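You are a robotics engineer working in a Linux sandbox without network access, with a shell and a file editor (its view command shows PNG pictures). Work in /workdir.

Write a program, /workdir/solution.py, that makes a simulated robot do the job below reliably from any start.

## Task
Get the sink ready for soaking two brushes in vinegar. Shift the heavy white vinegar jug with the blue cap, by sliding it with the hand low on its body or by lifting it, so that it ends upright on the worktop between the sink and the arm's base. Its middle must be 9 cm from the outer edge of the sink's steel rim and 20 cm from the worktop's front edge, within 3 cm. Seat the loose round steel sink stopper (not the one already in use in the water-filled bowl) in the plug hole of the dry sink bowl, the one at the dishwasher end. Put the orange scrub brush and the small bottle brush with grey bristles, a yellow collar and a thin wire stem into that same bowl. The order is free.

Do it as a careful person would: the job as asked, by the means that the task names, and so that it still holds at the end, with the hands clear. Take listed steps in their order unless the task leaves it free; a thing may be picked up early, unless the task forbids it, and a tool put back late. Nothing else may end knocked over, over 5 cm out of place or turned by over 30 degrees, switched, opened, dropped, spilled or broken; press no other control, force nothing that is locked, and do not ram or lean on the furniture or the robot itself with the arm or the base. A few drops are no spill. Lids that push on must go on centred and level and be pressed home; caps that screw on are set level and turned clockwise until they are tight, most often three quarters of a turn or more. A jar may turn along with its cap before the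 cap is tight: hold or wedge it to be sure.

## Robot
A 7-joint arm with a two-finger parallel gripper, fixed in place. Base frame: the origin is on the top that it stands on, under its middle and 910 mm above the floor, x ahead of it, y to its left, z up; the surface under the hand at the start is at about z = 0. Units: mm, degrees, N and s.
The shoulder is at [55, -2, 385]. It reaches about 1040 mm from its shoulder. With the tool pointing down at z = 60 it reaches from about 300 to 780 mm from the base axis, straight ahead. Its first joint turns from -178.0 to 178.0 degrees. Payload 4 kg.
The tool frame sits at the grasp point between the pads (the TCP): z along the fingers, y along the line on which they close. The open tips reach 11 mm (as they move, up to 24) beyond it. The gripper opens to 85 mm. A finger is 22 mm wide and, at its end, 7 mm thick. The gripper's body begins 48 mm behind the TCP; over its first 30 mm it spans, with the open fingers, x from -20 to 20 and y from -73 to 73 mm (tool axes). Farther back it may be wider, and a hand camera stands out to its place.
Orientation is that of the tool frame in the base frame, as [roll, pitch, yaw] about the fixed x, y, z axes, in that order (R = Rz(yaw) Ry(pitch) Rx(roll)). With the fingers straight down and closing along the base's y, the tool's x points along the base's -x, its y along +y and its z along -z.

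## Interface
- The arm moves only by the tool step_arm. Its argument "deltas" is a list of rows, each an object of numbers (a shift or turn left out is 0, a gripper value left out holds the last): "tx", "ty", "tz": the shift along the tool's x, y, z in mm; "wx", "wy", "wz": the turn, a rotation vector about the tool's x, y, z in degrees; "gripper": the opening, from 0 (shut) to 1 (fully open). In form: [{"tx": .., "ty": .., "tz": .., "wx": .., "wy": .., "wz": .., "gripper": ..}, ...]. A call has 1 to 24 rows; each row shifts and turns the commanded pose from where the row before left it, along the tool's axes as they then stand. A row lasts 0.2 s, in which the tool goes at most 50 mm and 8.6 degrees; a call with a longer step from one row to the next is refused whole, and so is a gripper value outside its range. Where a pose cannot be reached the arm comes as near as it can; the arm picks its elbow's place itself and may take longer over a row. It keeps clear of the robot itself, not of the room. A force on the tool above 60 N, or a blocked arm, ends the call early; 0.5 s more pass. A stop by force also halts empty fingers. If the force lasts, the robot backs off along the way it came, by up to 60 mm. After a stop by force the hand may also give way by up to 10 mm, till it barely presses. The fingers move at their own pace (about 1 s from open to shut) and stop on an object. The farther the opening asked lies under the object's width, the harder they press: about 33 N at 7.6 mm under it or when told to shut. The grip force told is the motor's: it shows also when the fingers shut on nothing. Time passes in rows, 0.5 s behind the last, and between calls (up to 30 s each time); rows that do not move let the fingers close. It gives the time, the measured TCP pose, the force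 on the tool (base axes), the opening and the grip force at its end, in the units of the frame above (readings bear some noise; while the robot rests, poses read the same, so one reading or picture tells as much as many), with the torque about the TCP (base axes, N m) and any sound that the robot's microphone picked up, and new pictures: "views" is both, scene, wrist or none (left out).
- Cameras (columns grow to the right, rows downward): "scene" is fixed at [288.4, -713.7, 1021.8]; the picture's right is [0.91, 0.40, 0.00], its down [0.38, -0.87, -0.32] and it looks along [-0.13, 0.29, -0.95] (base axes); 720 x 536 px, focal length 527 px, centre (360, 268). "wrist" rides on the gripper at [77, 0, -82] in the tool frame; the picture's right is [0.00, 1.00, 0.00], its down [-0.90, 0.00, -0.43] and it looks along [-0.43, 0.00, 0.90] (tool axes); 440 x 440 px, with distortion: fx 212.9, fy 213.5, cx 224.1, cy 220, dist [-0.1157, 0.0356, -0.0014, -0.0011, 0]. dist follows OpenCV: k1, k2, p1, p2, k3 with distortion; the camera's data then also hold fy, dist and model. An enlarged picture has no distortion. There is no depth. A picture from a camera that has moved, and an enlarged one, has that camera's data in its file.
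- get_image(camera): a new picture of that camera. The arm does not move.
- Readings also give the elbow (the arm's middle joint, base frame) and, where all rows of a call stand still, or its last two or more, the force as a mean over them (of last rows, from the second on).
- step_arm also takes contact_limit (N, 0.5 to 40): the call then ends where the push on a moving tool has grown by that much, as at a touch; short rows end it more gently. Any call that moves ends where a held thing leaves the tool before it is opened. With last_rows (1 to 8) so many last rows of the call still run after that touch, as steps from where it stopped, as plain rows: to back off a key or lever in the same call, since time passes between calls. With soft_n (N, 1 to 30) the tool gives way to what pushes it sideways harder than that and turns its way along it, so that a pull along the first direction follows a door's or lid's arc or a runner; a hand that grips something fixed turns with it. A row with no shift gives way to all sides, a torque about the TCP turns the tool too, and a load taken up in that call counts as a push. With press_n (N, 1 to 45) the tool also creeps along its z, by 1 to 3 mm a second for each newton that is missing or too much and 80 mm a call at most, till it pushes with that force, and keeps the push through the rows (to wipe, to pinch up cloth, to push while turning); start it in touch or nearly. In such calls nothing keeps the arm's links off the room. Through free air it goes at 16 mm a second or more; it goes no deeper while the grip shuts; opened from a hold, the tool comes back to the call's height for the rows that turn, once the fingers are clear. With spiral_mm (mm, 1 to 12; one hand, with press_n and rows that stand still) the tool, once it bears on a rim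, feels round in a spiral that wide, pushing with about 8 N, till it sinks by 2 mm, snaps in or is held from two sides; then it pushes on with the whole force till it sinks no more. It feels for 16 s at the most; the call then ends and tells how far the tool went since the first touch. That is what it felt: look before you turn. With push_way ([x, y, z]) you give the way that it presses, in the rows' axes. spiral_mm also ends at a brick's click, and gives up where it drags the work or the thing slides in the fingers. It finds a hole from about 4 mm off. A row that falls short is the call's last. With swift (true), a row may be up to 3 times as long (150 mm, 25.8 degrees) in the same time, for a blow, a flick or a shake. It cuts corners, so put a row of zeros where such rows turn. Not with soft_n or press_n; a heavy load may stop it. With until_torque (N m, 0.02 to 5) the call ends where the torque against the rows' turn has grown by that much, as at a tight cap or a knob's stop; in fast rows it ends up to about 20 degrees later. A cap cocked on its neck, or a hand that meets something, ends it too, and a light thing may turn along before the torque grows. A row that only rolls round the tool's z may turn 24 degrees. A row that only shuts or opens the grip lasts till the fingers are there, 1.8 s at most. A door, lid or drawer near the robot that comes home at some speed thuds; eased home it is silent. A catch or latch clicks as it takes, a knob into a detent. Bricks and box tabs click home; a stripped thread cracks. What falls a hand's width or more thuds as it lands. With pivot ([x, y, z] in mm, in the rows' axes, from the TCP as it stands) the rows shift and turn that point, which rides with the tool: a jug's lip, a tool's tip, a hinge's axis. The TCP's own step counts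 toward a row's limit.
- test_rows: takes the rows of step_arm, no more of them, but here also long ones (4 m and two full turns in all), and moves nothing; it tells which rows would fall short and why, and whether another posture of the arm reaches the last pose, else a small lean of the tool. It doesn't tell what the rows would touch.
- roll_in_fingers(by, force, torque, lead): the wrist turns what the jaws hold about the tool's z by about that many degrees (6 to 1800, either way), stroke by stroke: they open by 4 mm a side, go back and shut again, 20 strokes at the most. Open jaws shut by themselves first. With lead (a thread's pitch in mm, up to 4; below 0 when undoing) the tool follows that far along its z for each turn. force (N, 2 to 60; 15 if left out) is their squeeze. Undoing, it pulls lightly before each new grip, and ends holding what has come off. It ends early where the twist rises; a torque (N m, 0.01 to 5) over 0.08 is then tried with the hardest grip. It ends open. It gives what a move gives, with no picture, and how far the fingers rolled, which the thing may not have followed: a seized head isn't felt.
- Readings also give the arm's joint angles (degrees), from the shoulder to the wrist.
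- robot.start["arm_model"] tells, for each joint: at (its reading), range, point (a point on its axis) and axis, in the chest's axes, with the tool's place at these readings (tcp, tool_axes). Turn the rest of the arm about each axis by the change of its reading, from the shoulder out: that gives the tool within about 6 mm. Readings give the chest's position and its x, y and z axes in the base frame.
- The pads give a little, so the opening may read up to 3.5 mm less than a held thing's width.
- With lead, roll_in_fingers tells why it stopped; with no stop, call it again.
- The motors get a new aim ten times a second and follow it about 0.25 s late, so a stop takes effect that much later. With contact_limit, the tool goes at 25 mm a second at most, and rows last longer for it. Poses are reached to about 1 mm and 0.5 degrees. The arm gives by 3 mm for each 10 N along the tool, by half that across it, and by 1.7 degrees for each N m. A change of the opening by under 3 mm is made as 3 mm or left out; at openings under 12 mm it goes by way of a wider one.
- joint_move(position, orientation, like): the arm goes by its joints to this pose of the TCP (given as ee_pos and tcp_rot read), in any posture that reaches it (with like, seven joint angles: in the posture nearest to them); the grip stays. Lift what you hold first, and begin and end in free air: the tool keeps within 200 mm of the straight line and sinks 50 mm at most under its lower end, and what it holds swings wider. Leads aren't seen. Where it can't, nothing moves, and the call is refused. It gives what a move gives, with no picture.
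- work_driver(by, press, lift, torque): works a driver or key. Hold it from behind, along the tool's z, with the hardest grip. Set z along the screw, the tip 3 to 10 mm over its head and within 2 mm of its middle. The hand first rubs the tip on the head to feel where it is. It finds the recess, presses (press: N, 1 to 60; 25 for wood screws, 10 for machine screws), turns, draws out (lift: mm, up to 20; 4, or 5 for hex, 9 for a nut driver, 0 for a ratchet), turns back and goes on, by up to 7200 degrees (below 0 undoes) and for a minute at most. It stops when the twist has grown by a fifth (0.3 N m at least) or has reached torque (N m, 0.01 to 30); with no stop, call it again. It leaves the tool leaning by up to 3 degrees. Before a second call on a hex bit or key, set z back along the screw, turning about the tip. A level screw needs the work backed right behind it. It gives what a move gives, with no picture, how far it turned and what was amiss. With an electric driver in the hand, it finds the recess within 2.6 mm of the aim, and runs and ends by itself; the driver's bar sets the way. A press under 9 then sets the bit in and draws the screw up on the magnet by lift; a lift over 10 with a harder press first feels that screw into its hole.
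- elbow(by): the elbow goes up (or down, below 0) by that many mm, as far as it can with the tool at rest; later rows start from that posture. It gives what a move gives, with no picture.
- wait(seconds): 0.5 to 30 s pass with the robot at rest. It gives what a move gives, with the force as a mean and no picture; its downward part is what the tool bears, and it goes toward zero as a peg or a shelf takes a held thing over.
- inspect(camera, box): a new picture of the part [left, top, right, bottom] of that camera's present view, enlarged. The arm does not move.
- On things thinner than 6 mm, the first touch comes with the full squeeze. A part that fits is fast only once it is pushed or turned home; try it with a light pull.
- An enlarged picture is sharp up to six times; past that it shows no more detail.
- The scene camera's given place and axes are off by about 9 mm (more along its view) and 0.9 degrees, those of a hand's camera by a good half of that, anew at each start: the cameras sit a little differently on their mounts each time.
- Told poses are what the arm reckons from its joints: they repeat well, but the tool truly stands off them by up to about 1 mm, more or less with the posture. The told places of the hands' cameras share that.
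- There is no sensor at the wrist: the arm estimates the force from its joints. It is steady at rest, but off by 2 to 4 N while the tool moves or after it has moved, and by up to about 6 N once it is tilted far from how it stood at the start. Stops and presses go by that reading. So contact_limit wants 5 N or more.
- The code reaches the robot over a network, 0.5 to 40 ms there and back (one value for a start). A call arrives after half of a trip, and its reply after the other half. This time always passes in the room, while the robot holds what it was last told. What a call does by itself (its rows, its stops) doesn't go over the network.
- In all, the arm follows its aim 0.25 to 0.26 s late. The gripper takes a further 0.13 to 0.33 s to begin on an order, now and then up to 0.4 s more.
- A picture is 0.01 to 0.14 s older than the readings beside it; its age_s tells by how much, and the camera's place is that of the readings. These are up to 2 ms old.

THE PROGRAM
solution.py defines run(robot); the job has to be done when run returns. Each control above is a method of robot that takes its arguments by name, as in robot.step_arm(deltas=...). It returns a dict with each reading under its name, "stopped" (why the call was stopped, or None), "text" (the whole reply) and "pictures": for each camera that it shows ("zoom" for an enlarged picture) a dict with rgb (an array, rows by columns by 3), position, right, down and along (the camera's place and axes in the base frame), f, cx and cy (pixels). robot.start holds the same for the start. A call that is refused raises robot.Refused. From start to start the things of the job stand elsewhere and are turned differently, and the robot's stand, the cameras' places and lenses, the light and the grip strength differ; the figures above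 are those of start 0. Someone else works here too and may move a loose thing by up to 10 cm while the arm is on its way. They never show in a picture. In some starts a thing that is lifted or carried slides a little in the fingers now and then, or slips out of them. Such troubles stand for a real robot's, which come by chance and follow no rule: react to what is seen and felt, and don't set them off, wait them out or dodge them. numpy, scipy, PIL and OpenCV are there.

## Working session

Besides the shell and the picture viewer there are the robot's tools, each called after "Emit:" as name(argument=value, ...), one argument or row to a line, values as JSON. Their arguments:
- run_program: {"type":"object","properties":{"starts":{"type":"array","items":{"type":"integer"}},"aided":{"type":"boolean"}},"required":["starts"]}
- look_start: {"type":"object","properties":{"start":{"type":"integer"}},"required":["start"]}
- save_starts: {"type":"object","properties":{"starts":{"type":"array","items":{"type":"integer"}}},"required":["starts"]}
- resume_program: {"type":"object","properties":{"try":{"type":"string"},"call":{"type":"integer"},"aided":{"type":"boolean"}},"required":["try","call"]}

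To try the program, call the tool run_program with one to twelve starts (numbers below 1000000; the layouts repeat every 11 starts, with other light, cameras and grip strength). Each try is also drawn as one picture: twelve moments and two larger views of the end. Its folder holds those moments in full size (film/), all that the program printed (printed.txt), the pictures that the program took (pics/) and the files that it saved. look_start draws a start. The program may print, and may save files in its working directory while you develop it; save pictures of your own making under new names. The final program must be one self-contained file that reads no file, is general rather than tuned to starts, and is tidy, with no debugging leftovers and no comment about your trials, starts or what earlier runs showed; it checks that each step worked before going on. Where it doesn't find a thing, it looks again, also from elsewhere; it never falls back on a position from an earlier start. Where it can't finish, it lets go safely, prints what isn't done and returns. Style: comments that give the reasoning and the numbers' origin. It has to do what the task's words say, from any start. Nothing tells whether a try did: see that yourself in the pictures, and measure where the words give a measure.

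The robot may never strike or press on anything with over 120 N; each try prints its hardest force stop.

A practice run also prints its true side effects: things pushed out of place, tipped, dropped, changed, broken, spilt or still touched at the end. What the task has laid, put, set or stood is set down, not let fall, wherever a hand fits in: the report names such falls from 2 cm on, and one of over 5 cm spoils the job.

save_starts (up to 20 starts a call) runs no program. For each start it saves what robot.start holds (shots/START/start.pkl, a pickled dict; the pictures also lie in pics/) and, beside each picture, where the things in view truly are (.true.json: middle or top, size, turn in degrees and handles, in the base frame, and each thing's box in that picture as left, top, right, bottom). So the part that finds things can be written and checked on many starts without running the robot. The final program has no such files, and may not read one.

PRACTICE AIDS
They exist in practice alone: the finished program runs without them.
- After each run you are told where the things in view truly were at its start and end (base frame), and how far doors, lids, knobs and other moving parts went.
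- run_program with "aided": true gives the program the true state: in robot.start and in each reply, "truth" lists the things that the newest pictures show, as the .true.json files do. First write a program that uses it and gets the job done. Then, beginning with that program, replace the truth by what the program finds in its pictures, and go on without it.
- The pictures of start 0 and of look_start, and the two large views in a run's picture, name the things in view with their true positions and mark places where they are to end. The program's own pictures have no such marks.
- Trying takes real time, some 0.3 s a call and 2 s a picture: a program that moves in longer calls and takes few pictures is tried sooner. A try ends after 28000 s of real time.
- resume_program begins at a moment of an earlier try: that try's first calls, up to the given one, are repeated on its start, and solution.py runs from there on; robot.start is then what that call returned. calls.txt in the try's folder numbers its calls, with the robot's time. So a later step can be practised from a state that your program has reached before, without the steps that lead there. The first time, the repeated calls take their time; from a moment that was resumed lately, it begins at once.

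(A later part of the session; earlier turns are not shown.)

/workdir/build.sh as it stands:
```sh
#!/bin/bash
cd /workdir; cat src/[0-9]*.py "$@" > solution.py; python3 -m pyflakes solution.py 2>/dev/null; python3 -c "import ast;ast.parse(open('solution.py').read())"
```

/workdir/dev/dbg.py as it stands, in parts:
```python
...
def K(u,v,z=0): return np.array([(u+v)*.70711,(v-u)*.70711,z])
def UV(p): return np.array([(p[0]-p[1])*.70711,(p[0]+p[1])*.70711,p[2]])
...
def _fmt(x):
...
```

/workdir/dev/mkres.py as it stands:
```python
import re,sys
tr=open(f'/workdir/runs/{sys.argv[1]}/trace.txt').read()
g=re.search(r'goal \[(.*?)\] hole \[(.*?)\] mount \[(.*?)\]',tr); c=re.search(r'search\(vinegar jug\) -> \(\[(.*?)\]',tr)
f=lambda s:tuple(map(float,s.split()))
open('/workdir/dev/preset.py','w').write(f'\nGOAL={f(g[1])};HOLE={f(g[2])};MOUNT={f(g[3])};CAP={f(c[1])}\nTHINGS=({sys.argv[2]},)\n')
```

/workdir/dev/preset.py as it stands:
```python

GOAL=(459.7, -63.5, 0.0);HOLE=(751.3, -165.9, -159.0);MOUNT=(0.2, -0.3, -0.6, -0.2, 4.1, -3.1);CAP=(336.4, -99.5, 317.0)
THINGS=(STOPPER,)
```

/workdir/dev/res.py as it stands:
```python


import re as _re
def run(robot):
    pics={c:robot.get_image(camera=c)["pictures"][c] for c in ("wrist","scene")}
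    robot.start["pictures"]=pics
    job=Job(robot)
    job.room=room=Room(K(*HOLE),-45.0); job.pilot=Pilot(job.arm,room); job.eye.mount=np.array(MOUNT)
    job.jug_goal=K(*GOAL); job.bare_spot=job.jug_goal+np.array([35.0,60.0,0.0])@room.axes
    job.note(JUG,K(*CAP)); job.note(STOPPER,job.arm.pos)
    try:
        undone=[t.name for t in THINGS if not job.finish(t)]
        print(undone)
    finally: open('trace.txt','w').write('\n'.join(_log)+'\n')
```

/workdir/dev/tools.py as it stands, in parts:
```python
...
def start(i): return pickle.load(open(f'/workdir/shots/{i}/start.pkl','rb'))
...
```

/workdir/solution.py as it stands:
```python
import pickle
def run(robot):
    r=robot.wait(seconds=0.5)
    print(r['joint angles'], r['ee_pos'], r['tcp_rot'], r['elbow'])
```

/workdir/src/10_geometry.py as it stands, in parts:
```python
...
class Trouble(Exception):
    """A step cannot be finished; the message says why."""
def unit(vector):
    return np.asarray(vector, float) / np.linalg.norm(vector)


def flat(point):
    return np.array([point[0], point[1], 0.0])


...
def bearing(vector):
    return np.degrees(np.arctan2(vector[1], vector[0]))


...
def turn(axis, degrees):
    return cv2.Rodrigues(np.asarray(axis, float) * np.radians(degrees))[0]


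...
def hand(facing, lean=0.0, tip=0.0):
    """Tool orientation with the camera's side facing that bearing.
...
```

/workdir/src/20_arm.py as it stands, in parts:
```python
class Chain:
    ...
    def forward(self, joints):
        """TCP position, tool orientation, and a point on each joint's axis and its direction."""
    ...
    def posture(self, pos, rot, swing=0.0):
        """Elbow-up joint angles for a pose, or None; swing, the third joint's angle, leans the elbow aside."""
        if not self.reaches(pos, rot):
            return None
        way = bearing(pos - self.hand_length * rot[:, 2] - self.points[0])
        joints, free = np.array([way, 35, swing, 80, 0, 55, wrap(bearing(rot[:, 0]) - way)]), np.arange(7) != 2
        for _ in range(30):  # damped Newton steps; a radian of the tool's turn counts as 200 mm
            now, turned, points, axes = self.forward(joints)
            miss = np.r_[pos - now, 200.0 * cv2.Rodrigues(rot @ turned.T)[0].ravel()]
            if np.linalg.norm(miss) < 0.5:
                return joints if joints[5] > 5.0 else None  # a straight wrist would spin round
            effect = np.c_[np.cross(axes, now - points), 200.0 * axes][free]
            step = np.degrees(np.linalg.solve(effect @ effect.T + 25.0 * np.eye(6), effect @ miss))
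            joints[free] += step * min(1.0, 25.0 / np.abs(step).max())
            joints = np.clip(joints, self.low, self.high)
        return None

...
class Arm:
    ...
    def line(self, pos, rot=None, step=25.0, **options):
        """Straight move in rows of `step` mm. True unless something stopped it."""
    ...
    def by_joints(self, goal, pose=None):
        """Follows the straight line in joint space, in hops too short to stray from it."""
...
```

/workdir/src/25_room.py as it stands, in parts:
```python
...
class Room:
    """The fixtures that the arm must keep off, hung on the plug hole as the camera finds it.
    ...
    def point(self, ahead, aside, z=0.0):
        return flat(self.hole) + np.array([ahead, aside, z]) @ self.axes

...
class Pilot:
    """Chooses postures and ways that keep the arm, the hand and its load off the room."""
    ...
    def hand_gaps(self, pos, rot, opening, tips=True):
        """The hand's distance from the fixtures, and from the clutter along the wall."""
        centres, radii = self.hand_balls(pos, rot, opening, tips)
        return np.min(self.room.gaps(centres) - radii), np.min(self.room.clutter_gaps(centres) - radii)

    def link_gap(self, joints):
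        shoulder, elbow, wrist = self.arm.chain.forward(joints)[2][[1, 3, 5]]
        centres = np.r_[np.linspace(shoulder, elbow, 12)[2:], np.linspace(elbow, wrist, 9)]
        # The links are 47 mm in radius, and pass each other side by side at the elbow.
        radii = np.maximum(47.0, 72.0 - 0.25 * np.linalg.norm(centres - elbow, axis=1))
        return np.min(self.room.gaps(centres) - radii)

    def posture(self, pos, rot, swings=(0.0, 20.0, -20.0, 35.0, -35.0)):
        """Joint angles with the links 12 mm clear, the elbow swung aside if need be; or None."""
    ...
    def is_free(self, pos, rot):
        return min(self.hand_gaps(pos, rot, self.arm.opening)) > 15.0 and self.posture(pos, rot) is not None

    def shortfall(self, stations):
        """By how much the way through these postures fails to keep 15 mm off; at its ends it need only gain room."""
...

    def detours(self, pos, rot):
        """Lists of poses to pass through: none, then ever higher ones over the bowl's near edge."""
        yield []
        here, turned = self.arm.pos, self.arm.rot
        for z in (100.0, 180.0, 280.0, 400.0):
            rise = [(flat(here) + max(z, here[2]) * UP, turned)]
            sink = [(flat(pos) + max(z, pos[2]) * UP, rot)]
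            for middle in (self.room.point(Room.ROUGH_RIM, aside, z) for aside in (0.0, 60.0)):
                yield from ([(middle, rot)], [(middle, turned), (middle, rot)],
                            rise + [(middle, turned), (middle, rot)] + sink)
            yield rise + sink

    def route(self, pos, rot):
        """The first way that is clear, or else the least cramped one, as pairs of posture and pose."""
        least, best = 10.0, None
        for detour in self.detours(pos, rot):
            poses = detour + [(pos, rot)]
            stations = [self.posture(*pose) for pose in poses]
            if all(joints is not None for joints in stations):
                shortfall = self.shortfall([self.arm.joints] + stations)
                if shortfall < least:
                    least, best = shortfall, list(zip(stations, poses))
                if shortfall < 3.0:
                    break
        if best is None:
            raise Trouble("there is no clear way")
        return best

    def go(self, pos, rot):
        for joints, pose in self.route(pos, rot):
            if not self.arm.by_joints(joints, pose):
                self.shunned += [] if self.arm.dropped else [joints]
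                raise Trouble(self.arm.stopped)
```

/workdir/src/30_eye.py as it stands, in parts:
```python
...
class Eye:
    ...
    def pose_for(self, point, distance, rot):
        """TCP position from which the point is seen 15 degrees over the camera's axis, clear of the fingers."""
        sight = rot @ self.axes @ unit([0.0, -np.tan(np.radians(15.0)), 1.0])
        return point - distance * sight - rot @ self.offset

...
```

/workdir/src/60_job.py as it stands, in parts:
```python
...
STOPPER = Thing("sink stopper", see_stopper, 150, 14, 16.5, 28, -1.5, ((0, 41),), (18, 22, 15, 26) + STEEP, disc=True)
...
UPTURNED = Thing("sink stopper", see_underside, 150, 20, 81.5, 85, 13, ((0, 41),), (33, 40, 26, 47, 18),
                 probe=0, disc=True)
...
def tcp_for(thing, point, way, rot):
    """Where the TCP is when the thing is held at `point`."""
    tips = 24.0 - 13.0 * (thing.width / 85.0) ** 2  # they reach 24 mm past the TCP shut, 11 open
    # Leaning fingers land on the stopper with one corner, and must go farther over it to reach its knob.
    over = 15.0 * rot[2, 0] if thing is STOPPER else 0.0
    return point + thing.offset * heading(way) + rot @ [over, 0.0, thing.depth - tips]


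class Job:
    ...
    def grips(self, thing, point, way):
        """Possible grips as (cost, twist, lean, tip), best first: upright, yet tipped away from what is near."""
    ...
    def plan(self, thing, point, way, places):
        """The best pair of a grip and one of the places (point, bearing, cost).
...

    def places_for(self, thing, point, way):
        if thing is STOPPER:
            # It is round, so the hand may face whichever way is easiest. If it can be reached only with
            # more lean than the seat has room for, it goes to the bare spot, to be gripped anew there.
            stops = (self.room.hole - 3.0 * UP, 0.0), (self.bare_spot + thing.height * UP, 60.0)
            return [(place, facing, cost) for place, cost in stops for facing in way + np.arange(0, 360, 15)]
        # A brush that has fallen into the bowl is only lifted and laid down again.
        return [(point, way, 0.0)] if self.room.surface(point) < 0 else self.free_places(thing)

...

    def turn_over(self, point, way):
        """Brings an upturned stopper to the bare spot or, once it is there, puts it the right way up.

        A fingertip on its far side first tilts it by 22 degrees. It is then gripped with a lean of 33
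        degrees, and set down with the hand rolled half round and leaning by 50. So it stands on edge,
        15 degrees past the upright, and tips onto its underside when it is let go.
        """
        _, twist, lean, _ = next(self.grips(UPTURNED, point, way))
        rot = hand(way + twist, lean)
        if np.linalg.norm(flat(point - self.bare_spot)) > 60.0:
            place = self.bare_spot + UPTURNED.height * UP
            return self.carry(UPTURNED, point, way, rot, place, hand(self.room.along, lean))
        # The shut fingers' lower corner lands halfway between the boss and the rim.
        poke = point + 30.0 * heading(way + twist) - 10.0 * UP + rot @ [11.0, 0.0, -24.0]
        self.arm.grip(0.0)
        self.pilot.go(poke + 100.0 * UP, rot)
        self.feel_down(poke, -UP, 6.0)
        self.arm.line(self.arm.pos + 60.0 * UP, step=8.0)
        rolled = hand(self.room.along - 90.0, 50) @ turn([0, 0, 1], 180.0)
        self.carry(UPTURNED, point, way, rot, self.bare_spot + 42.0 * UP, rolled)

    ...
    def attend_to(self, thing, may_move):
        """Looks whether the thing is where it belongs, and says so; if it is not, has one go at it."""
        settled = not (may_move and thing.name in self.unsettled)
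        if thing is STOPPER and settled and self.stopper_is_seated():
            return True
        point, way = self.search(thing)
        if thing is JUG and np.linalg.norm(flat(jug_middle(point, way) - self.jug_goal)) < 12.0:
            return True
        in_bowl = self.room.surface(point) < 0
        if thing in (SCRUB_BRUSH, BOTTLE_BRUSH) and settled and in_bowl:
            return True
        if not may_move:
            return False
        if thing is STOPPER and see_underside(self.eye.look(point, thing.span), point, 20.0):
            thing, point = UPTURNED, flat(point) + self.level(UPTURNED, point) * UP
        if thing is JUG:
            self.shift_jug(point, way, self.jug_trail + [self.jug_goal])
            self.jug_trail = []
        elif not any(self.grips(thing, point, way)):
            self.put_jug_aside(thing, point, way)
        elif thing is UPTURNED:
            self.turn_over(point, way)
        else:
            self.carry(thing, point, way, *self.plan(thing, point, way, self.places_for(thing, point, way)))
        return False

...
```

```bash
cd /workdir/dev; cat > t32.py <<'E'
from tools import *
class R: pass
r=R(); r.start=start(32); j=Job(r); j.room=Room(K(751.3,-165.9,-159),-45.); j.pilot=p=Pilot(j.arm,j.room); j.room.jug=K(219,-260,317); j.bare_spot=K(495,-3,0)
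exec(open('dbg.py').read().split('def _trace')[0])
a=j.arm; a.opening=85.
pt=K(815,-250,-139)
g=next(j.grips(UPTURNED,pt,-62.3)); print(g)
rot=hand(-62.3+g[1],g[2]); hov=tcp_for(UPTURNED,pt,-62.3,rot)-HOVER*rot[:,2]
def vp(point,distance):
    poses = itertools.product((0, 60, 120, 200), (10, 18, 26, 2), (0, 30, -30, 60, -60))
    for extra, lean, facing in sorted(poses, key=lambda p: p[0] + 8 * abs(p[1] - 10) + abs(p[2])):
        rot = hand(bearing(point) + facing, lean); pos = j.eye.pose_for(point, distance + extra, rot)
        if p.is_free(pos, rot): yield pos,rot
for sw in (-60,-40,-20,0,20,40,60):
    q=a.chain.posture(hov,rot,sw)
    if q is None: print(sw,None); continue
    a.joints,a.pos,a.rot=q,hov,rot
    print(sw,q,'gaps',np.round(p.hand_gaps(hov,rot,85.)),round(p.link_gap(q)),UV(a.chain.forward(q)[2][3]))
    for pose in itertools.islice(vp(K(813,-248,-145),420.),3):
        t=time.time()
        try: rt=p.route(*pose); s=f'{len(rt)} {p.shortfall([q]+[x for x,_ in rt]):.1f}'
        except Trouble as e: s='none'
        print('    ',_fmt(pose),s,round(time.time()-t,1))
E
python3 t32.py
```

```text
(np.float64(-28.725455490161238), -15, 33, 0)
-60 [-85.8  91.4 -60.   68.1 116.6  49.  -79.1] gaps [ 13. 145.] 47 [ 355.4 -239.   380.3]
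     ([ 672.4 -205.5  153. ], hand(-62,26,-0)) 1 0.0 0.3
     ([ 670.  -281.5  153. ], hand(-32,26,-0)) 2 2.2 2.8
     ([ 779.5 -105.   153. ], hand(-122,26,-0)) 2 1.0 1.4
-40 [-79.4  82.9 -40.   68.4 104.6  35.6 -86.3] gaps [ 13. 145.] 113 [ 382.7 -198.7  441.1]
     ([ 672.4 -205.5  153. ], hand(-62,26,-0)) 2 0.0 0.5
     ([ 670.  -281.5  153. ], hand(-32,26,-0)) 1 2.5 0.2
     ([ 779.5 -105.   153. ], hand(-122,26,-0)) 2 0.0 0.3
-20 [-70.8  77.3 -20.   68.9  91.9  22.2 -90.1] gaps [ 13. 145.] 119 [ 409.  -141.3  479.3]
     ([ 672.4 -205.5  153. ], hand(-62,26,-0)) none 2.5
     ([ 670.  -281.5  153. ], hand(-32,26,-0)) 2 4.0 4.5
     ([ 779.5 -105.   153. ], hand(-122,26,-0)) none 2.5
0 [-61.1  75.    0.   69.6  68.6   9.4 -82.1] gaps [ 13. 145.] 120 [431.4 -75.4 493.6]
     ([ 672.4 -205.5  153. ], hand(-62,26,-0)) none 2.3
     ([ 670.  -281.5  153. ], hand(-32,26,-0)) 3 3.6 4.5
     ([ 779.5 -105.   153. ], hand(-122,26,-0)) 3 3.6 2.6
20 [-51.1  76.2  20.   70.1 -54.1   6.6  25.9] gaps [ 13. 145.] 120 [448.4  -7.  483.3]
     ([ 672.4 -205.5  153. ], hand(-62,26,-0)) 3 7.7 2.6
     ([ 670.  -281.5  153. ], hand(-32,26,-0)) 2 1.4 0.2
     ([ 779.5 -105.   153. ], hand(-122,26,-0)) 3 7.1 3.2
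40 [-41.8  80.7  40.   70.7 -88.5  19.6  45. ] gaps [ 13. 145.] 120 [458.   58.3 448.6]
     ([ 672.4 -205.5  153. ], hand(-62,26,-0)) 2 8.7 2.7
     ([ 670.  -281.5  153. ], hand(-32,26,-0)) 2 0.2 0.2
     ([ 779.5 -105.   153. ], hand(-122,26,-0)) 2 7.2 3.5
60 [ -34.4   88.7   60.    71.  -102.1   34.1   41.5] gaps [ 13. 145.] 90 [457.5 111.  388.8]
     ([ 672.4 -205.5  153. ], hand(-62,26,-0)) 1 1.9 0.1
     ([ 670.  -281.5  153. ], hand(-32,26,-0)) 2 1.7 1.3
     ([ 779.5 -105.   153. ], hand(-122,26,-0)) 2 0.0 2.9
```

```bash
cd /workdir; python3 - <<'E'
p='src/25_room.py'; s=open(p).read()
old=s[s.index("    def route(self"):]
new='''    def route(self, pos, rot):
        """The first way that is clear, or else the least cramped one, as pairs of posture and pose; or None."""
        least, best = 10.0, None
        for detour in self.detours(pos, rot):
            poses = detour + [(pos, rot)]
            stations = [self.posture(*pose) for pose in poses]
            if all(joints is not None for joints in stations):
                shortfall = self.shortfall([self.arm.joints] + stations)
                if shortfall < least:
                    least, best = shortfall, list(zip(stations, poses))
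                if shortfall < 3.0:
                    break
        return best

    def draw_back(self):
        """Moves the hand straight toward the open, if that gains room: under the tap, any arc would meet it."""
        arm = self.arm
        back = arm.pos + 100.0 * unit(self.room.point(Room.ROUGH_RIM, 0.0, 200.0) - arm.pos)
        here, there = (self.hand_gaps(pos, arm.rot, arm.opening)[0] for pos in (arm.pos, back))
        return there > here and arm.line(back, contact_limit=10.0)

    def go(self, pos, rot):
        route = self.route(pos, rot) or (self.draw_back() and self.route(pos, rot))
        if not route:
            raise Trouble("there is no clear way")
        for joints, pose in route:
            if not self.arm.by_joints(joints, pose):
                self.shunned += [] if self.arm.dropped else [joints]
                raise Trouble(self.arm.stopped)


'''
s=s.replace(old,new); open(p,'w').write(s)

p='src/60_job.py'; s=open(p).read()
old=s[s.index("    def turn_over(self"):s.index("        # The shut fingers' lower corner")]
new='''    def turn_over(self, point, way):
        """Puts the stopper, which lies upturned on the bare spot, the right way up.

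        A fingertip on its far side first tilts it by 22 degrees. It is then gripped with a lean of 33
        degrees, and set down with the hand rolled half round and leaning by 50. So it stands on edge,
        15 degrees past the upright, and tips onto its underside when it is let go.
        """
        _, twist, lean, _ = next(self.grips(UPTURNED, point, way))
        rot = hand(way + twist, lean)
'''
s=s.replace(old,new)
old=s[s.index("    def places_for(self"):s.index("        # A brush that has fallen into the bowl")]
new='''    def places_for(self, thing, point, way):
        if thing.disc:
            # It is round, so the hand may face whichever way is easiest. If it lies upturned, or can be reached
            # only with more lean than the seat has room for, it goes to the bare spot, to be gripped anew there.
            stops = [(self.bare_spot + thing.height * UP, 60.0)]
            stops += [(self.room.hole - 3.0 * UP, 0.0)] if thing is STOPPER else []
            return [(place, facing, cost) for place, cost in stops for facing in way + np.arange(0, 360, 15)]
'''
s=s.replace(old,new)
s=s.replace('''        elif thing is UPTURNED:
            self.turn_over(point, way)
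''','''        elif thing is UPTURNED and np.linalg.norm(flat(point - self.bare_spot)) < 60.0:
            self.turn_over(point, way)
''')
open(p,'w').write(s)
E
./build.sh dev/dbg.py dev/preset.py dev/res.py
```

```text
(no output)
```

Emit:
resume_program(
  try="024_start32",
  call=50,
)

```text
start 32: the program ran to its end; ended at 853 s after 306 calls; force stops 0; side effects: stopper right tipped; picture: runs/037_start32/film.png
truly, at the start (base frame, mm): cleaning vinegar jug middle [151.0, -314.0, 157.0], turned -146.0 degrees; sink-side worktop top [293.0, -364.0, 0.0], turned 135.0 degrees; sink stopper middle [139.0, -603.0, 14.0], turned 135.0 degrees; right plug hole top [416.0, -650.0, -176.0], turned 135.0 degrees; bottle brush middle [45.0, -542.0, 15.0], turned 126.0 degrees; right sink bowl top [411.0, -672.0, -159.0], turned 135.0 degrees; scrub brush middle [25.0, -584.0, 27.0], turned 135.0 degrees; vinegar jug cap middle [171.0, -305.0, 309.0], turned -146.0 degrees; big plastic cup middle [280.0, -175.0, 142.0], turned 180.0 degrees; big plastic cup middle [280.0, -175.0, 122.0], turned 112.0 degrees; big plastic cup middle [280.0, -175.0, 103.0], turned 135.0 degrees; pull-down spray head middle [401.0, -726.0, 198.0], slid to -0.0 (shut 0.0, open 60.0)
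truly, at the end (base frame, mm): cleaning vinegar jug middle [-27.0, -353.0, 157.0], turned -146.0 degrees; sink-side worktop top [293.0, -364.0, 0.0], turned 135.0 degrees; sink stopper middle [389.0, -771.0, -146.0], turned -135.0 degrees; right plug hole top [416.0, -650.0, -176.0], turned 135.0 degrees; bottle brush middle [45.0, -542.0, 15.0], turned 126.0 degrees; right sink bowl top [411.0, -672.0, -159.0], turned 135.0 degrees; scrub brush middle [25.0, -584.0, 27.0], turned 135.0 degrees; pull-down spray head middle [401.0, -726.0, 198.0], slid to -0.0 (shut 0.0, open 60.0); soap dispenser pump middle [134.0, -738.0, 62.0], slid to -0.0 (shut 0.0, open 14.0); spout brush middle [69.0, -731.0, 106.0], turned -47.0 degrees; dish soap cap middle [223.0, -890.0, 156.0], turned 141.0 degrees; dish soap bottle middle [223.0, -890.0, 78.0], turned 141.0 degrees; straw brush middle [33.0, -721.0, 89.0], turned -47.0 degrees; foam sponge middle [114.0, -787.0, 26.0]; tap lever middle [342.0, -932.0, 132.0], turned to 0.0 degrees (shut 0.0, open 40.0); pot brush middle [346.0, -613.0, -140.0], turned -123.0 degrees
truly, parts that move: pull-down spray head slides from 0 (shut) to 60 (open) mm: -0 at the start, -0 to -0 on the way, -0 at the end; soap dispenser pump slides from 0 (shut) to 14 (open) mm: -0 at the start, -0 to -0 on the way, -0 at the end; spray bottle trigger turns from 0 (shut) to 20 (open) degrees: -0 at the start, -0 to -0 on the way, -0 at the end; tap heat collar turns from 0 (shut) to 60 (open) degrees: 0 at the start, 0 to 0 on the way, 0 at the end; tap lever turns from 0 (shut) to 40 (open) degrees: 0 at the start, 0 to 0 on the way, 0 at the end
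The sink stopper: there is no clear way.
The sink stopper: there is no clear way.
The sink stopper: there is no clear way.
The sink stopper: there is no clear way.
The sink stopper: there is no clear way.
The sink stopper: there is no clear way.
The sink stopper: there is no clear way.
The sink stopper: there is no clear way.
The sink stopper: there is no clear way.
['sink stopper']
```

```bash
cd /workdir; cut -c1-420 runs/037_start32/trace.txt | head -70
```

```text
search(sink stopper) -> ([ 814.9 -249.1 -145. ], -62.5)  cpu2
search(vinegar jug) -> ([334.4 -97.6 317. ], -144.0)  cpu0
take_aim(vinegar jug) -> ([334.6 -96.8 317. ], -144.0)  cpu0
feel_down([334.6 -96.8 314.2]) -> 0.2 F[-0.8 -1.6  1.8] w70.1 el[ 98.  11. 801.] cpu0
  shut w46.1 at [335.2 -96.4 314.9]
feel_down([ 236.2 -248.5  314.9]) -> 0.1 F[ 0.9 -0.9 -1.1] w46.1 el[103. -23. 796.] cpu0
put_jug_aside(sink stopper) -> None  cpu1
search(sink stopper) -> ([ 815.5 -250.4 -145. ], -62.3)  cpu1
plan(sink stopper) -> (hand(-77,33,-0), [494.7  -3.5  20. ], hand(13,33,-0))  cpu0
take_aim(sink stopper) -> ([ 812.8 -248.4 -139. ], -62.0)  cpu7
feel_down([ 783.6 -230.  -139.8]) -> 0.3 F[0.  0.6 1.1] w85.1 el[ 434. -109.  354.] cpu0
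  shut w80.8 at [ 813.1 -247.8 -139.7]
feel_down([ 813.1 -247.8 -139.7]) -> 5.8 F[0.7 0.6 2.1] w80.8 el[ 429. -113.  324.] cpu0
put_back([ 813.1 -247.8 -139.7]) -> None  cpu0
search(sink stopper) -> ([ 814.4 -250.8 -145. ], -62.5)  cpu3
plan(sink stopper) -> (hand(-77,33,-0), [494.7  -3.5  20. ], hand(13,33,-0))  cpu0
take_aim(sink stopper) -> ([ 812.1 -249.2 -139. ], -62.1)  cpu4
feel_down([ 783.  -230.7 -139.8]) -> 0.3 F[ 0.9 -0.4  1.2] w85.1 el[ 433. -112.  354.] cpu0
  shut w81.6 at [ 811.8 -249.6 -140. ]
  REFUSED [ 590.1 -167.    60.5] like [ -53.   55.    6.  104.  102.   12. -124.] from [-53.  63.  12.  86.  55.   1. -77.] it found no way there; nothing moved
  REFUSED [ 551.3 -105.9  100. ] like [ -54.   48.    0.  121.  148.   23. -170.] from [-40.  58.  26. 105.  49.  -4. -79.] it found no way there; nothing moved
  POSTURE [ -54.3   47.7    0.   121.4  148.    23.2 -169.9] got [-25.2  55.3  42.2 122.3  39.5 -25.8 -74.9]
feel_down([ 811.8 -249.6 -140. ]) -> -0.6 F[-1.9  0.8  3.3] w80.8 el[ 425. -117.  312.] cpu0
put_back([ 811.8 -249.6 -140. ]) -> None  cpu0
search(sink stopper) -> ([ 817.5 -254.8 -145. ], -62.7)  cpu3
plan(sink stopper) -> (hand(-78,40,-0), [494.7  -3.5  20. ], hand(27,40,-0))  cpu0
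take_aim(sink stopper) -> ([ 814.1 -253.  -139. ], -62.3)  cpu1
feel_down([ 785.2 -234.4 -139.7]) -> 0.3 F[0.2 0.4 2.8] w85.1 el[452. -48. 353.] cpu0
  shut w81.3 at [ 814.9 -253.1 -139.5]
feel_down([ 814.9 -253.1 -139.5]) -> -0.6 F[-1.1  0.   1.5] w81.3 el[451.   1. 293.] cpu0
put_back([ 814.9 -253.1 -139.5]) -> None  cpu0
search(sink stopper) -> ([ 816.8 -257.1 -145. ], -62.8)  cpu1
plan(sink stopper) -> (hand(-78,40,-0), [494.7  -3.5  20. ], hand(27,40,-0))  cpu0
take_aim(sink stopper) -> ([ 813.9 -255.1 -139. ], -62.4)  cpu1
feel_down([ 785.  -236.4 -139.7]) -> -1.0 F[0.4 0.  1.5] w85.1 el[451. -50. 351.] cpu0
  shut w81.3 at [ 814.8 -255.2 -140.3]
feel_down([ 814.8 -255.2 -140.3]) -> -1.7 F[-1.1  0.7  4.4] w81.3 el[450.   3. 287.] cpu0
put_back([ 814.8 -255.2 -140.3]) -> None  cpu0
search(sink stopper) -> ([ 818.8 -259.3 -145. ], -63.0)  cpu1
plan(sink stopper) -> (hand(-78,40,-0), [494.7  -3.5  20. ], hand(27,40,-0))  cpu0
take_aim(sink stopper) -> ([ 815.9 -257.9 -139. ], -62.5)  cpu1
feel_down([ 787.1 -239.1 -139.7]) -> 0.1 F[0.7 0.4 1.8] w85.1 el[455. -32. 345.] cpu0
  shut w81.3 at [ 816.6 -257.7 -140.3]
feel_down([ 816.6 -257.7 -140.3]) -> -1.6 F[-0.8  0.2  4. ] w81.3 el[ 427. -111.  312.] cpu0
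put_back([ 816.6 -257.7 -140.3]) -> None  cpu0
search(sink stopper) -> ([ 819.4 -263.1 -145. ], -63.0)  cpu3
plan(sink stopper) -> (hand(-78,40,-0), [494.7  -3.5  20. ], hand(27,40,-0))  cpu0
take_aim(sink stopper) -> ([ 816.7 -261.  -139. ], -62.7)  cpu1
feel_down([ 787.9 -242.2 -139.7]) -> 0.8 F[0.5 0.5 0.8] w85.1 el[453. -40. 347.] cpu0
  shut w81.6 at [ 817.6 -261.2 -138.7]
feel_down([ 817.6 -261.2 -138.7]) -> 0.4 F[1.9 1.2 1.8] w80.8 el[449.   1. 284.] cpu0
put_back([ 817.6 -261.2 -138.7]) -> None  cpu0
search(sink stopper) -> ([ 818.1 -265.2 -145. ], -63.3)  cpu1
plan(sink stopper) -> (hand(-78,40,-0), [494.7  -3.5  20. ], hand(27,40,-0))  cpu0
take_aim(sink stopper) -> ([ 815.9 -263.2 -139. ], -62.9)  cpu1
feel_down([ 787.1 -244.3 -139.7]) -> 0.5 F[0.2 0.1 0.6] w85.1 el[454. -38. 346.] cpu0
  shut w81.3 at [ 816.1 -263.9 -139.2]
feel_down([ 816.1 -263.9 -139.2]) -> 1.2 F[0.9 0.6 0.6] w81.3 el[449.   3. 283.] cpu0
put_back([ 816.1 -263.9 -139.2]) -> None  cpu0
search(sink stopper) -> ([ 817.7 -267.1 -145. ], -63.7)  cpu1
plan(sink stopper) -> (hand(-79,40,-0), [494.7  -3.5  20. ], hand(26,40,-0))  cpu0
take_aim(sink stopper) -> ([ 814.2 -265.  -139. ], -63.0)  cpu2
feel_down([ 785.6 -246.  -139.7]) -> -1.2 F[ 1.3 -0.4  1.9] w85.1 el[454. -31. 342.] cpu0
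  shut w81.6 at [ 814.5 -265.9 -140.9]
feel_down([ 814.5 -265.9 -140.9]) -> -1.3 F[-0.9  3.   4.2] w81.6 el[446.   0. 275.] cpu0
put_back([ 814.5 -265.9 -140.9]) -> None  cpu0
search(sink stopper) -> ([ 818.9 -270.9 -145. ], -63.8)  cpu1
plan(sink stopper) -> (hand(-79,40,-0), [494.7  -3.5  20. ], hand(26,40,-0))  cpu0
take_aim(sink stopper) -> ([ 816.2 -269.2 -139. ], -63.3)  cpu2
feel_down([ 787.6 -250.1 -139.7]) -> 0.1 F[1.2 0.4 0.5] w85.1 el[455. -29. 339.] cpu0
```

```bash
cd /workdir; python3 - <<'E'
p='src/25_room.py'; s=open(p).read()
old=s[s.index("    def detours(self"):s.index("    def route(self")]
new='''    def detours(self, pos, rot):
        """Lists of poses to pass through: none, then ever higher ones over the bowl's near edge."""
        yield []
        here, turned, upright = self.arm.pos, self.arm.rot, hand(self.room.along)
        for z in (100.0, 180.0, 280.0, 400.0):
            rise = [(flat(here) + max(z, here[2]) * UP, turned)]
            sink = [(flat(pos) + max(z, pos[2]) * UP, rot)]
            for middle in (self.room.point(Room.ROUGH_RIM, aside, z) for aside in (0.0, 60.0)):
                yield from ([(middle, rot)], [(middle, turned), (middle, rot)],
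                            rise + [(middle, turned), (middle, rot)] + sink, [(middle, upright)])
            yield rise + sink

'''
s=s.replace(old,new); open(p,'w').write(s)
p='src/20_arm.py'; s=open(p).read()
s=s.replace("""                return joints if joints[5] > 5.0 else None  # a straight wrist would spin round
""","""                # A wrist that is straight, or bent over backward, would spin round on the way there.
                return joints if joints[5] > 5.0 and abs(joints[4]) < 120.0 else None
""")
open(p,'w').write(s)
E
cd dev; cat > t33.py <<'E'
from tools import *
class R: pass
r=R(); r.start=start(32); j=Job(r); j.room=Room(K(751.3,-165.9,-159),-45.); j.pilot=p=Pilot(j.arm,j.room); j.bare_spot=K(495,-3,0)
exec(open('dbg.py').read().split('def _trace')[0])
a=j.arm; a.opening=81.
def show(rt,q):
    if not rt: return print('     none')
    print('     short',round(p.shortfall([q]+[x for x,_ in rt]),1),q.round())
    for x,pose in rt: print('       ',x.round(),_fmt(pose))
for jug,pt in ((K(236,-250,317),K(815,-250,-139)),(K(236,-250,317),K(818,-270,-139)),(K(335,-100,317),K(700,-90,-139)),(K(335,-100,317),K(500,-250,20)),(K(320,-80,317),K(800,-90,-139)),(K(335,-100,317),K(500,0,20)),(K(320,-135,317),K(500,0,20)),(K(236,-250,317),K(500,0,20))):
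    j.room.jug=jug; way=bearing(pt); p.load=[]
    t=time.time()
    try:
        if np.linalg.norm(flat(pt-j.bare_spot))<60:
            g=next(j.grips(UPTURNED,pt,way)); rot=hand(way+g[1],g[2]); place=j.bare_spot+42*UP; prot=hand(-135,50)@turn([0,0,1],180.)
        else: rot,place,prot=j.plan(UPTURNED,pt,way,j.places_for(UPTURNED,pt,way))
    except (Trouble,StopIteration) as e: print(UV(pt),e); continue
    print(UV(jug),UV(pt),_fmt((rot,place,prot)),round(time.time()-t,1))
    hov=tcp_for(UPTURNED,pt,way,rot)-90*rot[:,2]
    p.load=[(0,0,0,41)]
    q=a.chain.posture(hov,rot,0); a.joints,a.pos,a.rot=q,hov,rot
    rt=p.route(place-HOVER*prot[:,2],prot)
    if not rt:
        hov=hov+100*unit(j.room.point(-200,0,200)-hov); q=a.chain.posture(hov,rot,0); print('   draw back',q)
        if q is None: continue
        a.joints,a.pos=q,hov; rt=p.route(place-HOVER*prot[:,2],prot)
    show(rt,q)
E
python3 t33.py
```

```text
[ 236. -250.  317.] [ 815. -250. -139.] (hand(-77,33,-0), [495.  -3.  20.], hand(13,33,-0)) 0.3
   draw back [ -62.1   68.1    0.    81.5  101.5    8.3 -114.3]
     short 1.5 [ -62.   68.    0.   82.  102.    8. -114.]
        [-67.  53.   0.  84.   0.  43.  22.] ([ 551.3 -165.9  100. ], hand(-45,0,-0))
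        [-83.  44.   0. 114. -56.  41. 145.] ([454.5 -67.6 137.4], hand(13,33,-0))
[ 236. -250.  317.] [ 818. -270. -139.] (hand(-48,40,-0), [495.  -3.  20.], hand(27,40,-0)) 0.3
     short -4.6 [-75.  85.   0.  60. -97.  17. 118.]
        [-87.  52.   0.  99. -45.  56. 148.] ([466.8 -88.5 127.2], hand(27,40,-0))
[ 335. -100.  317.] [ 700.  -90. -139.] (hand(8,18,-0), [495.  -3.  20.], hand(-97,18,-0)) 0.2
     short 0.0 [-67.  78.   0.  59. -27.  41.  94.]
        [-67.  62.   0.  64. -22.  51.  88.] ([ 683.3 -111.9  100. ], hand(8,18,-0))
        [-77.  53.   0.  88. -28.  41. 107.] ([ 551.3 -165.9  100. ], hand(8,18,-0))
        [-62.  48.   0. 102.  35.  18. -68.] ([ 551.3 -165.9  100. ], hand(-97,18,-0))
        [ -35.   35.    0.  120.   44.   23. -103.] ([468.6  31.2 153.1], hand(-97,18,-0))
        [ -35.   35.    0.  120.   44.   23. -103.] ([468.6  31.2 153.1], hand(-97,18,-0))
[ 335. -100.  317.] [ 500. -250.   20.] (hand(-27,33,-0), [495.  -3.  20.], hand(-117,33,-0)) 0.1
     short 0.0 [-100.   51.    0.  108.  -74.   33.  141.]
        [-67.  53.   0.  84.   0.  43.  22.] ([ 551.3 -165.9  100. ], hand(-45,0,-0))
        [ -19.   44.    0.  112.   53.   42. -144.] ([470.9  69.3 137.4], hand(-117,33,-0))
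[320. -80. 317.] [ 800.  -90. -139.] (hand(-51,26,-0), [495.  -3.  20.], hand(-111,26,-0)) 0.2
     short 0.0 [-56.  78.   0.  67. -12.  10.  16.]
        [ -72.   47.    0.  112. -111.   10.  130.] ([ 551.3 -165.9  100. ], hand(-51,26,-0))
        [ -56.   49.    0.  104.   62.   24. -113.] ([ 551.3 -165.9  100. ], hand(-111,26,-0))
        [ -25.   39.    0.  116.   52.   34. -132.] ([470.5  53.2 145.8], hand(-111,26,-0))
[ 335. -100.  317.] [500.   0.  20.] (hand(-120,33,-0), [495.  -3.  42.], hand(45,-50,0)) 0.1
     short -6.2 [ -23.   51.    0.  109.   57.   40. -148.]
        [-12.  61.   0.  85.  42.  73.  29.] ([495.  104.2 132. ], hand(45,-50,0))
[ 320. -135.  317.] [500.   0.  20.] (hand(-120,33,-0), [495.  -3.  42.], hand(45,-50,0)) 0.1
     short -6.2 [ -23.   51.    0.  109.   57.   40. -148.]
        [-12.  61.   0.  85.  42.  73.  29.] ([495.  104.2 132. ], hand(45,-50,0))
[ 236. -250.  317.] [500.   0.  20.] (hand(15,33,-0), [495.  -3.  42.], hand(45,-50,0)) 0.2
     short -29.0 [-79.  50.   0. 112. -62.  38. 151.]
        [-67.  53.   0.  84.   0.  43.  22.] ([ 551.3 -165.9  100. ], hand(-45,0,-0))
        [-12.  61.   0.  85.  42.  73.  29.] ([495.  104.2 132. ], hand(45,-50,0))
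```

```bash
cd /workdir; python3 - <<'E'
p='src/25_room.py'; s=open(p).read()
s=s.replace('''                yield from ([(middle, rot)], [(middle, turned), (middle, rot)],
                            rise + [(middle, turned), (middle, rot)] + sink, [(middle, upright)])
''','''                yield from ([(middle, rot)], [(middle, upright)], rise + [(middle, upright)] + sink,
                            [(middle, turned), (middle, rot)], rise + [(middle, turned), (middle, rot)] + sink)
''')
open(p,'w').write(s)
E
./build.sh dev/dbg.py dev/preset.py dev/res.py
```

```text
(no output)
```

Emit:
resume_program(
  try="024_start32",
  call=50,
)

```text
start 32: the program ran to its end; ended at 370 s after 126 calls; force stops 0; side effects: none; picture: runs/038_start32/film.png
truly, at the start (base frame, mm): cleaning vinegar jug middle [151.0, -314.0, 157.0], turned -146.0 degrees; sink-side worktop top [293.0, -364.0, 0.0], turned 135.0 degrees; sink stopper middle [139.0, -603.0, 14.0], turned 135.0 degrees; right plug hole top [416.0, -650.0, -176.0], turned 135.0 degrees; bottle brush middle [45.0, -542.0, 15.0], turned 126.0 degrees; right sink bowl top [411.0, -672.0, -159.0], turned 135.0 degrees; scrub brush middle [25.0, -584.0, 27.0], turned 135.0 degrees; vinegar jug cap middle [171.0, -305.0, 309.0], turned -146.0 degrees; big plastic cup middle [280.0, -175.0, 142.0], turned 180.0 degrees; big plastic cup middle [280.0, -175.0, 122.0], turned 112.0 degrees; big plastic cup middle [280.0, -175.0, 103.0], turned 135.0 degrees; pull-down spray head middle [401.0, -726.0, 198.0], slid to -0.0 (shut 0.0, open 60.0)
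truly, at the end (base frame, mm): cleaning vinegar jug middle [-26.0, -352.0, 157.0], turned -146.0 degrees; sink-side worktop top [293.0, -364.0, 0.0], turned 135.0 degrees; sink stopper middle [416.0, -651.0, -162.0], turned -124.0 degrees; right plug hole top [416.0, -650.0, -176.0], turned 135.0 degrees; bottle brush middle [45.0, -542.0, 15.0], turned 126.0 degrees; right sink bowl top [411.0, -672.0, -159.0], turned 135.0 degrees; scrub brush middle [25.0, -584.0, 27.0], turned 135.0 degrees; pull-down spray head middle [401.0, -726.0, 198.0], slid to -0.0 (shut 0.0, open 60.0); pot brush middle [346.0, -613.0, -140.0], turned -123.0 degrees; soap dispenser pump middle [134.0, -738.0, 62.0], slid to -0.0 (shut 0.0, open 14.0); crumpled plastic wrap middle [101.0, -476.0, 19.0]; foam sponge middle [114.0, -787.0, 26.0]; spout brush middle [69.0, -731.0, 106.0], turned -47.0 degrees; plastic cleaning pick middle [43.0, -664.0, 20.0], turned 127.0 degrees; dish soap bottle middle [223.0, -890.0, 78.0], turned 141.0 degrees; dish soap cap middle [223.0, -890.0, 156.0], turned 141.0 degrees
truly, parts that move: pull-down spray head slides from 0 (shut) to 60 (open) mm: -0 at the start, -0 to -0 on the way, -0 at the end; soap dispenser pump slides from 0 (shut) to 14 (open) mm: -0 at the start, -0 to -0 on the way, -0 at the end; spray bottle trigger turns from 0 (shut) to 20 (open) degrees: -0 at the start, -0 to -0 on the way, -0 at the end; tap heat collar turns from 0 (shut) to 60 (open) degrees: 0 at the start, 0 to 0 on the way, 0 at the end; tap lever turns from 0 (shut) to 40 (open) degrees: 0 at the start, 0 to 0 on the way, 0 at the end
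[]
```

```bash
cd /workdir; cut -c1-520 runs/038_start32/trace.txt | head -70
```

```text
search(sink stopper) -> ([ 814.9 -249.  -145. ], -62.5)  cpu2
search(vinegar jug) -> ([334.  -97.1 317. ], -144.0)  cpu0
take_aim(vinegar jug) -> ([334.6 -96.8 317. ], -144.0)  cpu0
feel_down([334.6 -96.8 314.2]) -> -0.8 F[-0.5 -1.8  1.6] w70.1 el[100.  10. 800.] cpu0
  shut w46.1 at [335.2 -96.1 314. ]
feel_down([ 236.8 -248.1  314. ]) -> -0.2 F[ 1.  -0.1 -0.8] w46.1 el[103. -23. 796.] cpu0
put_jug_aside(sink stopper) -> None  cpu2
search(sink stopper) -> ([ 815.3 -250.3 -145. ], -62.5)  cpu0
plan(sink stopper) -> (hand(-77,33,-0), [494.7  -3.5  20. ], hand(13,33,-0))  cpu0
take_aim(sink stopper) -> ([ 812.7 -248.5 -139. ], -62.0)  cpu9
feel_down([ 783.6 -230.  -139.8]) -> -0.2 F[ 0.4 -0.1  1.4] w85.1 el[ 435. -106.  354.] cpu0
  shut w80.8 at [ 812.7 -248.1 -140.5]
feel_down([494.6  -3.7  18.5]) -> 2.7 F[-1.  -1.3  1.9] w80.8 el[ 339. -177.  587.] cpu0
search(sink stopper) -> ([495.1  -2.8  14. ], -45.3)  cpu0
  shut w0.0 at [437.8  -2.3 340.7]
feel_down([508.3  19.7  36.1]) -> -0.6 F[-0.6 -0.6  3.6] w0.0 el[ 351. -145.  600.] cpu0
take_aim(sink stopper) -> ([494.9  -7.3  20. ], -45.8)  cpu0
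feel_down([477.5 -37.1  19.2]) -> -0.2 F[-2.3 -1.   2.7] w85.1 el[ 327. -193.  586.] cpu0
  shut w81.3 at [494.9  -6.6  19.1]
feel_down([494.7  -4.3  41.3]) -> 3.9 F[0.8 0.5 2.9] w80.8 el[393. 214. 542.] cpu0
turn_over([495.1  -2.8  20. ]) -> None  cpu1
search(sink stopper) -> ([493.5  28.9  14. ], -41.6)  cpu1
plan(sink stopper) -> (hand(-12,18,-0), [ 751.3 -165.9 -162. ], hand(-57,18,-0))  cpu0
take_aim(sink stopper) -> ([493.4  27.8  14. ], -41.7)  cpu2
feel_down([490.6  26.   39.2]) -> -0.8 F[-0.4 -0.9  1.8] w28.5 el[ 347. -117.  627.] cpu0
  shut w16.3 at [490.3  27.4  39.4]
feel_down([ 748.5 -165.3 -136.6]) -> -0.6 F[-0.2 -0.2  3.4] w16.3 el[444. -85. 382.] cpu0
```

```bash
cd /workdir; python3 dev/mkres.py 021_start20 STOPPER; ./build.sh dev/dbg.py dev/preset.py dev/res.py
```

```text
(no output)
```

Emit:
resume_program(
  try="021_start20",
  call=48,
)

```text
start 20: the program ran to its end; ended at 452 s after 169 calls; force stops 0; side effects: none; picture: runs/039_start20/film.png
truly, at the start (base frame, mm): cleaning vinegar jug middle [150.0, -321.0, 157.0], turned -129.0 degrees; sink-side worktop top [293.0, -364.0, 0.0], turned 135.0 degrees; sink stopper middle [194.0, -534.0, 14.0], turned 28.0 degrees; right plug hole top [416.0, -650.0, -176.0], turned 135.0 degrees; bottle brush middle [45.0, -542.0, 15.0], turned 126.0 degrees; right sink bowl top [411.0, -672.0, -159.0], turned 135.0 degrees; scrub brush middle [25.0, -584.0, 27.0], turned 135.0 degrees; vinegar jug cap middle [166.0, -307.0, 309.0], turned -129.0 degrees; big plastic cup middle [280.0, -175.0, 142.0], turned 180.0 degrees; big plastic cup middle [280.0, -175.0, 122.0], turned 112.0 degrees; big plastic cup middle [280.0, -175.0, 103.0], turned 135.0 degrees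; crumpled plastic wrap middle [101.0, -476.0, 19.0]; pull-down spray head middle [401.0, -726.0, 198.0], slid to -0.0 (shut 0.0, open 60.0); rinse aid cap middle [-36.0, -573.0, 121.0], turned 135.0 degrees
truly, at the end (base frame, mm): cleaning vinegar jug middle [-31.0, -359.0, 157.0], turned -129.0 degrees; sink-side worktop top [293.0, -364.0, 0.0], turned 135.0 degrees; sink stopper middle [417.0, -651.0, -162.0], turned 167.0 degrees; right plug hole top [416.0, -650.0, -176.0], turned 135.0 degrees; bottle brush middle [45.0, -542.0, 15.0], turned 126.0 degrees; right sink bowl top [411.0, -672.0, -159.0], turned 135.0 degrees; scrub brush middle [25.0, -584.0, 27.0], turned 135.0 degrees; pull-down spray head middle [401.0, -726.0, 198.0], slid to -0.0 (shut 0.0, open 60.0); pot brush middle [346.0, -613.0, -140.0], turned -123.0 degrees; soap dispenser pump middle [134.0, -738.0, 62.0], slid to -0.0 (shut 0.0, open 14.0); crumpled plastic wrap middle [101.0, -476.0, 19.0]; foam sponge middle [114.0, -787.0, 26.0]; spout brush middle [69.0, -731.0, 106.0], turned -47.0 degrees; plastic cleaning pick middle [43.0, -664.0, 20.0], turned 127.0 degrees; dish soap bottle middle [223.0, -890.0, 78.0], turned 141.0 degrees; dish soap cap middle [223.0, -890.0, 156.0], turned 141.0 degrees
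truly, parts that move: pull-down spray head slides from 0 (shut) to 60 (open) mm: -0 at the start, -0 to -0 on the way, -0 at the end; soap dispenser pump slides from 0 (shut) to 14 (open) mm: -0 at the start, -0 to -0 on the way, -0 at the end; spray bottle trigger turns from 0 (shut) to 20 (open) degrees: -0 at the start, -0 to -0 on the way, -0 at the end; tap heat collar turns from 0 (shut) to 60 (open) degrees: 0 at the start, 0 to 0 on the way, 0 at the end
The sink stopper: the fingers did not get round it.
[]
```

```bash
cd /workdir; cut -c1-520 runs/039_start20/trace.txt | head -70; python3 dev/mkres.py 024_start37 STOPPER; ./build.sh dev/dbg.py dev/preset.py dev/res.py
```

```text
search(sink stopper) -> ([ 431.8 -166.1   14. ], -66.4)  cpu1
search(vinegar jug) -> ([ 335.2 -100.5  317. ], -128.0)  cpu0
take_aim(vinegar jug) -> ([335.7 -99.8 317. ], -132.0)  cpu0
feel_down([335.7 -99.8 314.2]) -> 0.5 F[0.1 1.1 0. ] w69.9 el[101.  10. 800.] cpu0
  shut w45.9 at [335.7 -99.8 314.9]
feel_down([ 234.3 -254.5  314.9]) -> 0.0 F[1.4 1.4 2.4] w45.9 el[104. -26. 795.] cpu0
put_jug_aside(sink stopper) -> None  cpu2
search(sink stopper) -> ([ 433.  -167.2   14. ], -66.6)  cpu1
plan(sink stopper) -> (hand(-142,33,-0), [496.6  -1.   20. ], hand(8,33,-0))  cpu0
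take_aim(sink stopper) -> ([ 434. -170.   20.], -66.4)  cpu0
feel_down([ 438.  -135.7   19.2]) -> -0.5 F[ 1.1 -0.8 -1. ] w85.3 el[411.  72. 587.] cpu0
  shut w80.7 at [ 433.5 -169.5   18.6]
feel_down([496.3  -1.3  18.6]) -> 1.4 F[-1.5  0.1 -1.6] w78.8 el[ 340. -177.  586.] cpu0
search(sink stopper) -> ([491.1   5.4  14. ], -44.6)  cpu1
  shut w0.0 at [438.8  -0.8 340.5]
feel_down([504.   28.2  36.1]) -> 0.3 F[-1.6  0.3  0.4] w0.0 el[ 356. -136.  602.] cpu0
take_aim(sink stopper) -> ([487.5  -2.1  20. ], -45.2)  cpu0
feel_down([470.4 -32.1  19.2]) -> 1.1 F[-2.2 -1.9 -1.1] w85.3 el[ 325. -195.  588.] cpu0
  shut w0.0 at [488.2  -2.   26.1]
turn_over([491.1   5.4  20. ]) !! the fingers did not get round it 
search(sink stopper) -> ([463.4  81.6  14. ], -35.6)  cpu1
plan(sink stopper) -> (hand(84,33,-0), [496.6  -1.   20. ], hand(9,33,-0))  cpu0
take_aim(sink stopper) -> ([462.5  79.6  20. ], -35.2)  cpu0
feel_down([485.3  53.7  19.2]) -> -0.3 F[-1.2 -1.1 -0.4] w85.3 el[422. -53. 541.] cpu0
  shut w82.1 at [463.7  79.7  18.5]
feel_down([496.2  -1.5  18.5]) -> 0.5 F[-2.7 -0.7  0. ] w81.5 el[ 340. -178.  585.] cpu0
search(sink stopper) -> ([495.  -3.  14.], -45.4)  cpu0
  shut w0.0 at [437.8  -1.8 340.6]
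feel_down([508.3  19.5  36.1]) -> 0.2 F[-0.8 -0.1  0.2] w0.0 el[ 352. -143.  601.] cpu0
take_aim(sink stopper) -> ([496.5  -5.   20. ], -45.6)  cpu0
feel_down([480.1 -35.4  19.2]) -> 0.8 F[-1.3 -0.1 -0.4] w85.3 el[ 330. -189.  587.] cpu0
  shut w82.4 at [498.4  -5.2  20.9]
feel_down([496.6  -0.   41.4]) -> 0.3 F[ 0.6 -1.2 -3.3] w82.4 el[394. 218. 536.] cpu0
turn_over([495.  -3.  20.]) -> None  cpu1
search(sink stopper) -> ([496.   35.6  14. ], -40.9)  cpu1
plan(sink stopper) -> (hand(-11,18,-0), [ 754.8 -165.6 -162. ], hand(-56,18,-0))  cpu0
take_aim(sink stopper) -> ([495.8  35.5  14. ], -40.9)  cpu2
feel_down([495.2  30.4  39.2]) -> -0.2 F[-1.6 -0.7  0.1] w28.4 el[ 351. -107.  629.] cpu0
  shut w16.5 at [495.5  31.   39.8]
feel_down([ 752.1 -165.1 -136.2]) -> -0.6 F[-0.8  0.1 -0.6] w16.5 el[443. -85. 378.] cpu0
```

Emit:
resume_program(
  try="029_start37",
  call=76,
)

```text
start 37: the program ran to its end; ended at 397 s after 108 calls; force stops 0; side effects: none; picture: runs/040_start37/film.png
truly, at the start (base frame, mm): cleaning vinegar jug middle [135.0, -292.0, 157.0], turned 130.0 degrees; sink-side worktop top [293.0, -364.0, 0.0], turned 135.0 degrees; sink stopper middle [194.0, -522.0, 14.0], turned 37.0 degrees; right plug hole top [416.0, -650.0, -176.0], turned 135.0 degrees; bottle brush middle [45.0, -542.0, 15.0], turned 126.0 degrees; right sink bowl top [411.0, -672.0, -159.0], turned 135.0 degrees; scrub brush middle [25.0, -584.0, 27.0], turned 135.0 degrees; rinse aid cap middle [-36.0, -573.0, 121.0], turned 135.0 degrees; rinse aid bottle middle [-36.0, -573.0, 72.0], turned 135.0 degrees; vinegar jug cap middle [145.0, -311.0, 309.0], turned 130.0 degrees; spray bottle trigger middle [-278.0, -236.0, 225.0], turned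 to -0.0 degrees (shut 0.0, open 20.0); dish brush middle [11.0, -680.0, 123.0], turned -45.0 degrees; golf ball middle [8.0, -617.0, 39.0], turned 135.0 degrees; sink caddy middle [-5.0, -610.0, 48.0], turned 135.0 degrees; crumpled plastic wrap middle [101.0, -476.0, 19.0]; caddy drip tray middle [-4.0, -608.0, 2.0], turned 135.0 degrees
truly, at the end (base frame, mm): cleaning vinegar jug middle [135.0, -292.0, 157.0], turned 130.0 degrees; sink stopper middle [417.0, -651.0, -162.0], turned -137.0 degrees; right plug hole top [416.0, -650.0, -176.0], turned 135.0 degrees; bottle brush middle [45.0, -542.0, 15.0], turned 126.0 degrees; right sink bowl top [411.0, -672.0, -159.0], turned 135.0 degrees; scrub brush middle [25.0, -584.0, 27.0], turned 135.0 degrees; pull-down spray head middle [401.0, -726.0, 198.0], slid to -0.0 (shut 0.0, open 60.0); pot brush middle [346.0, -613.0, -140.0], turned -123.0 degrees; soap dispenser pump middle [134.0, -738.0, 62.0], slid to -0.0 (shut 0.0, open 14.0); crumpled plastic wrap middle [101.0, -476.0, 19.0]; foam sponge middle [114.0, -787.0, 26.0]; plastic cleaning pick middle [43.0, -664.0, 20.0], turned 127.0 degrees; spout brush middle [69.0, -731.0, 106.0], turned -47.0 degrees; dish soap bottle middle [223.0, -890.0, 78.0], turned 141.0 degrees; straw brush middle [33.0, -721.0, 89.0], turned -47.0 degrees; golf ball middle [8.0, -617.0, 39.0], turned 135.0 degrees
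truly, parts that move: spray bottle trigger turns from 0 (shut) to 20 (open) degrees: -0 at the start, -0 to -0 on the way, -0 at the end; pull-down spray head slides from 0 (shut) to 60 (open) mm: -0 at the start, -0 to -0 on the way, -0 at the end; soap dispenser pump slides from 0 (shut) to 14 (open) mm: -0 at the start, -0 to -0 on the way, -0 at the end
The sink stopper: the fingers did not get round it.
[]
```

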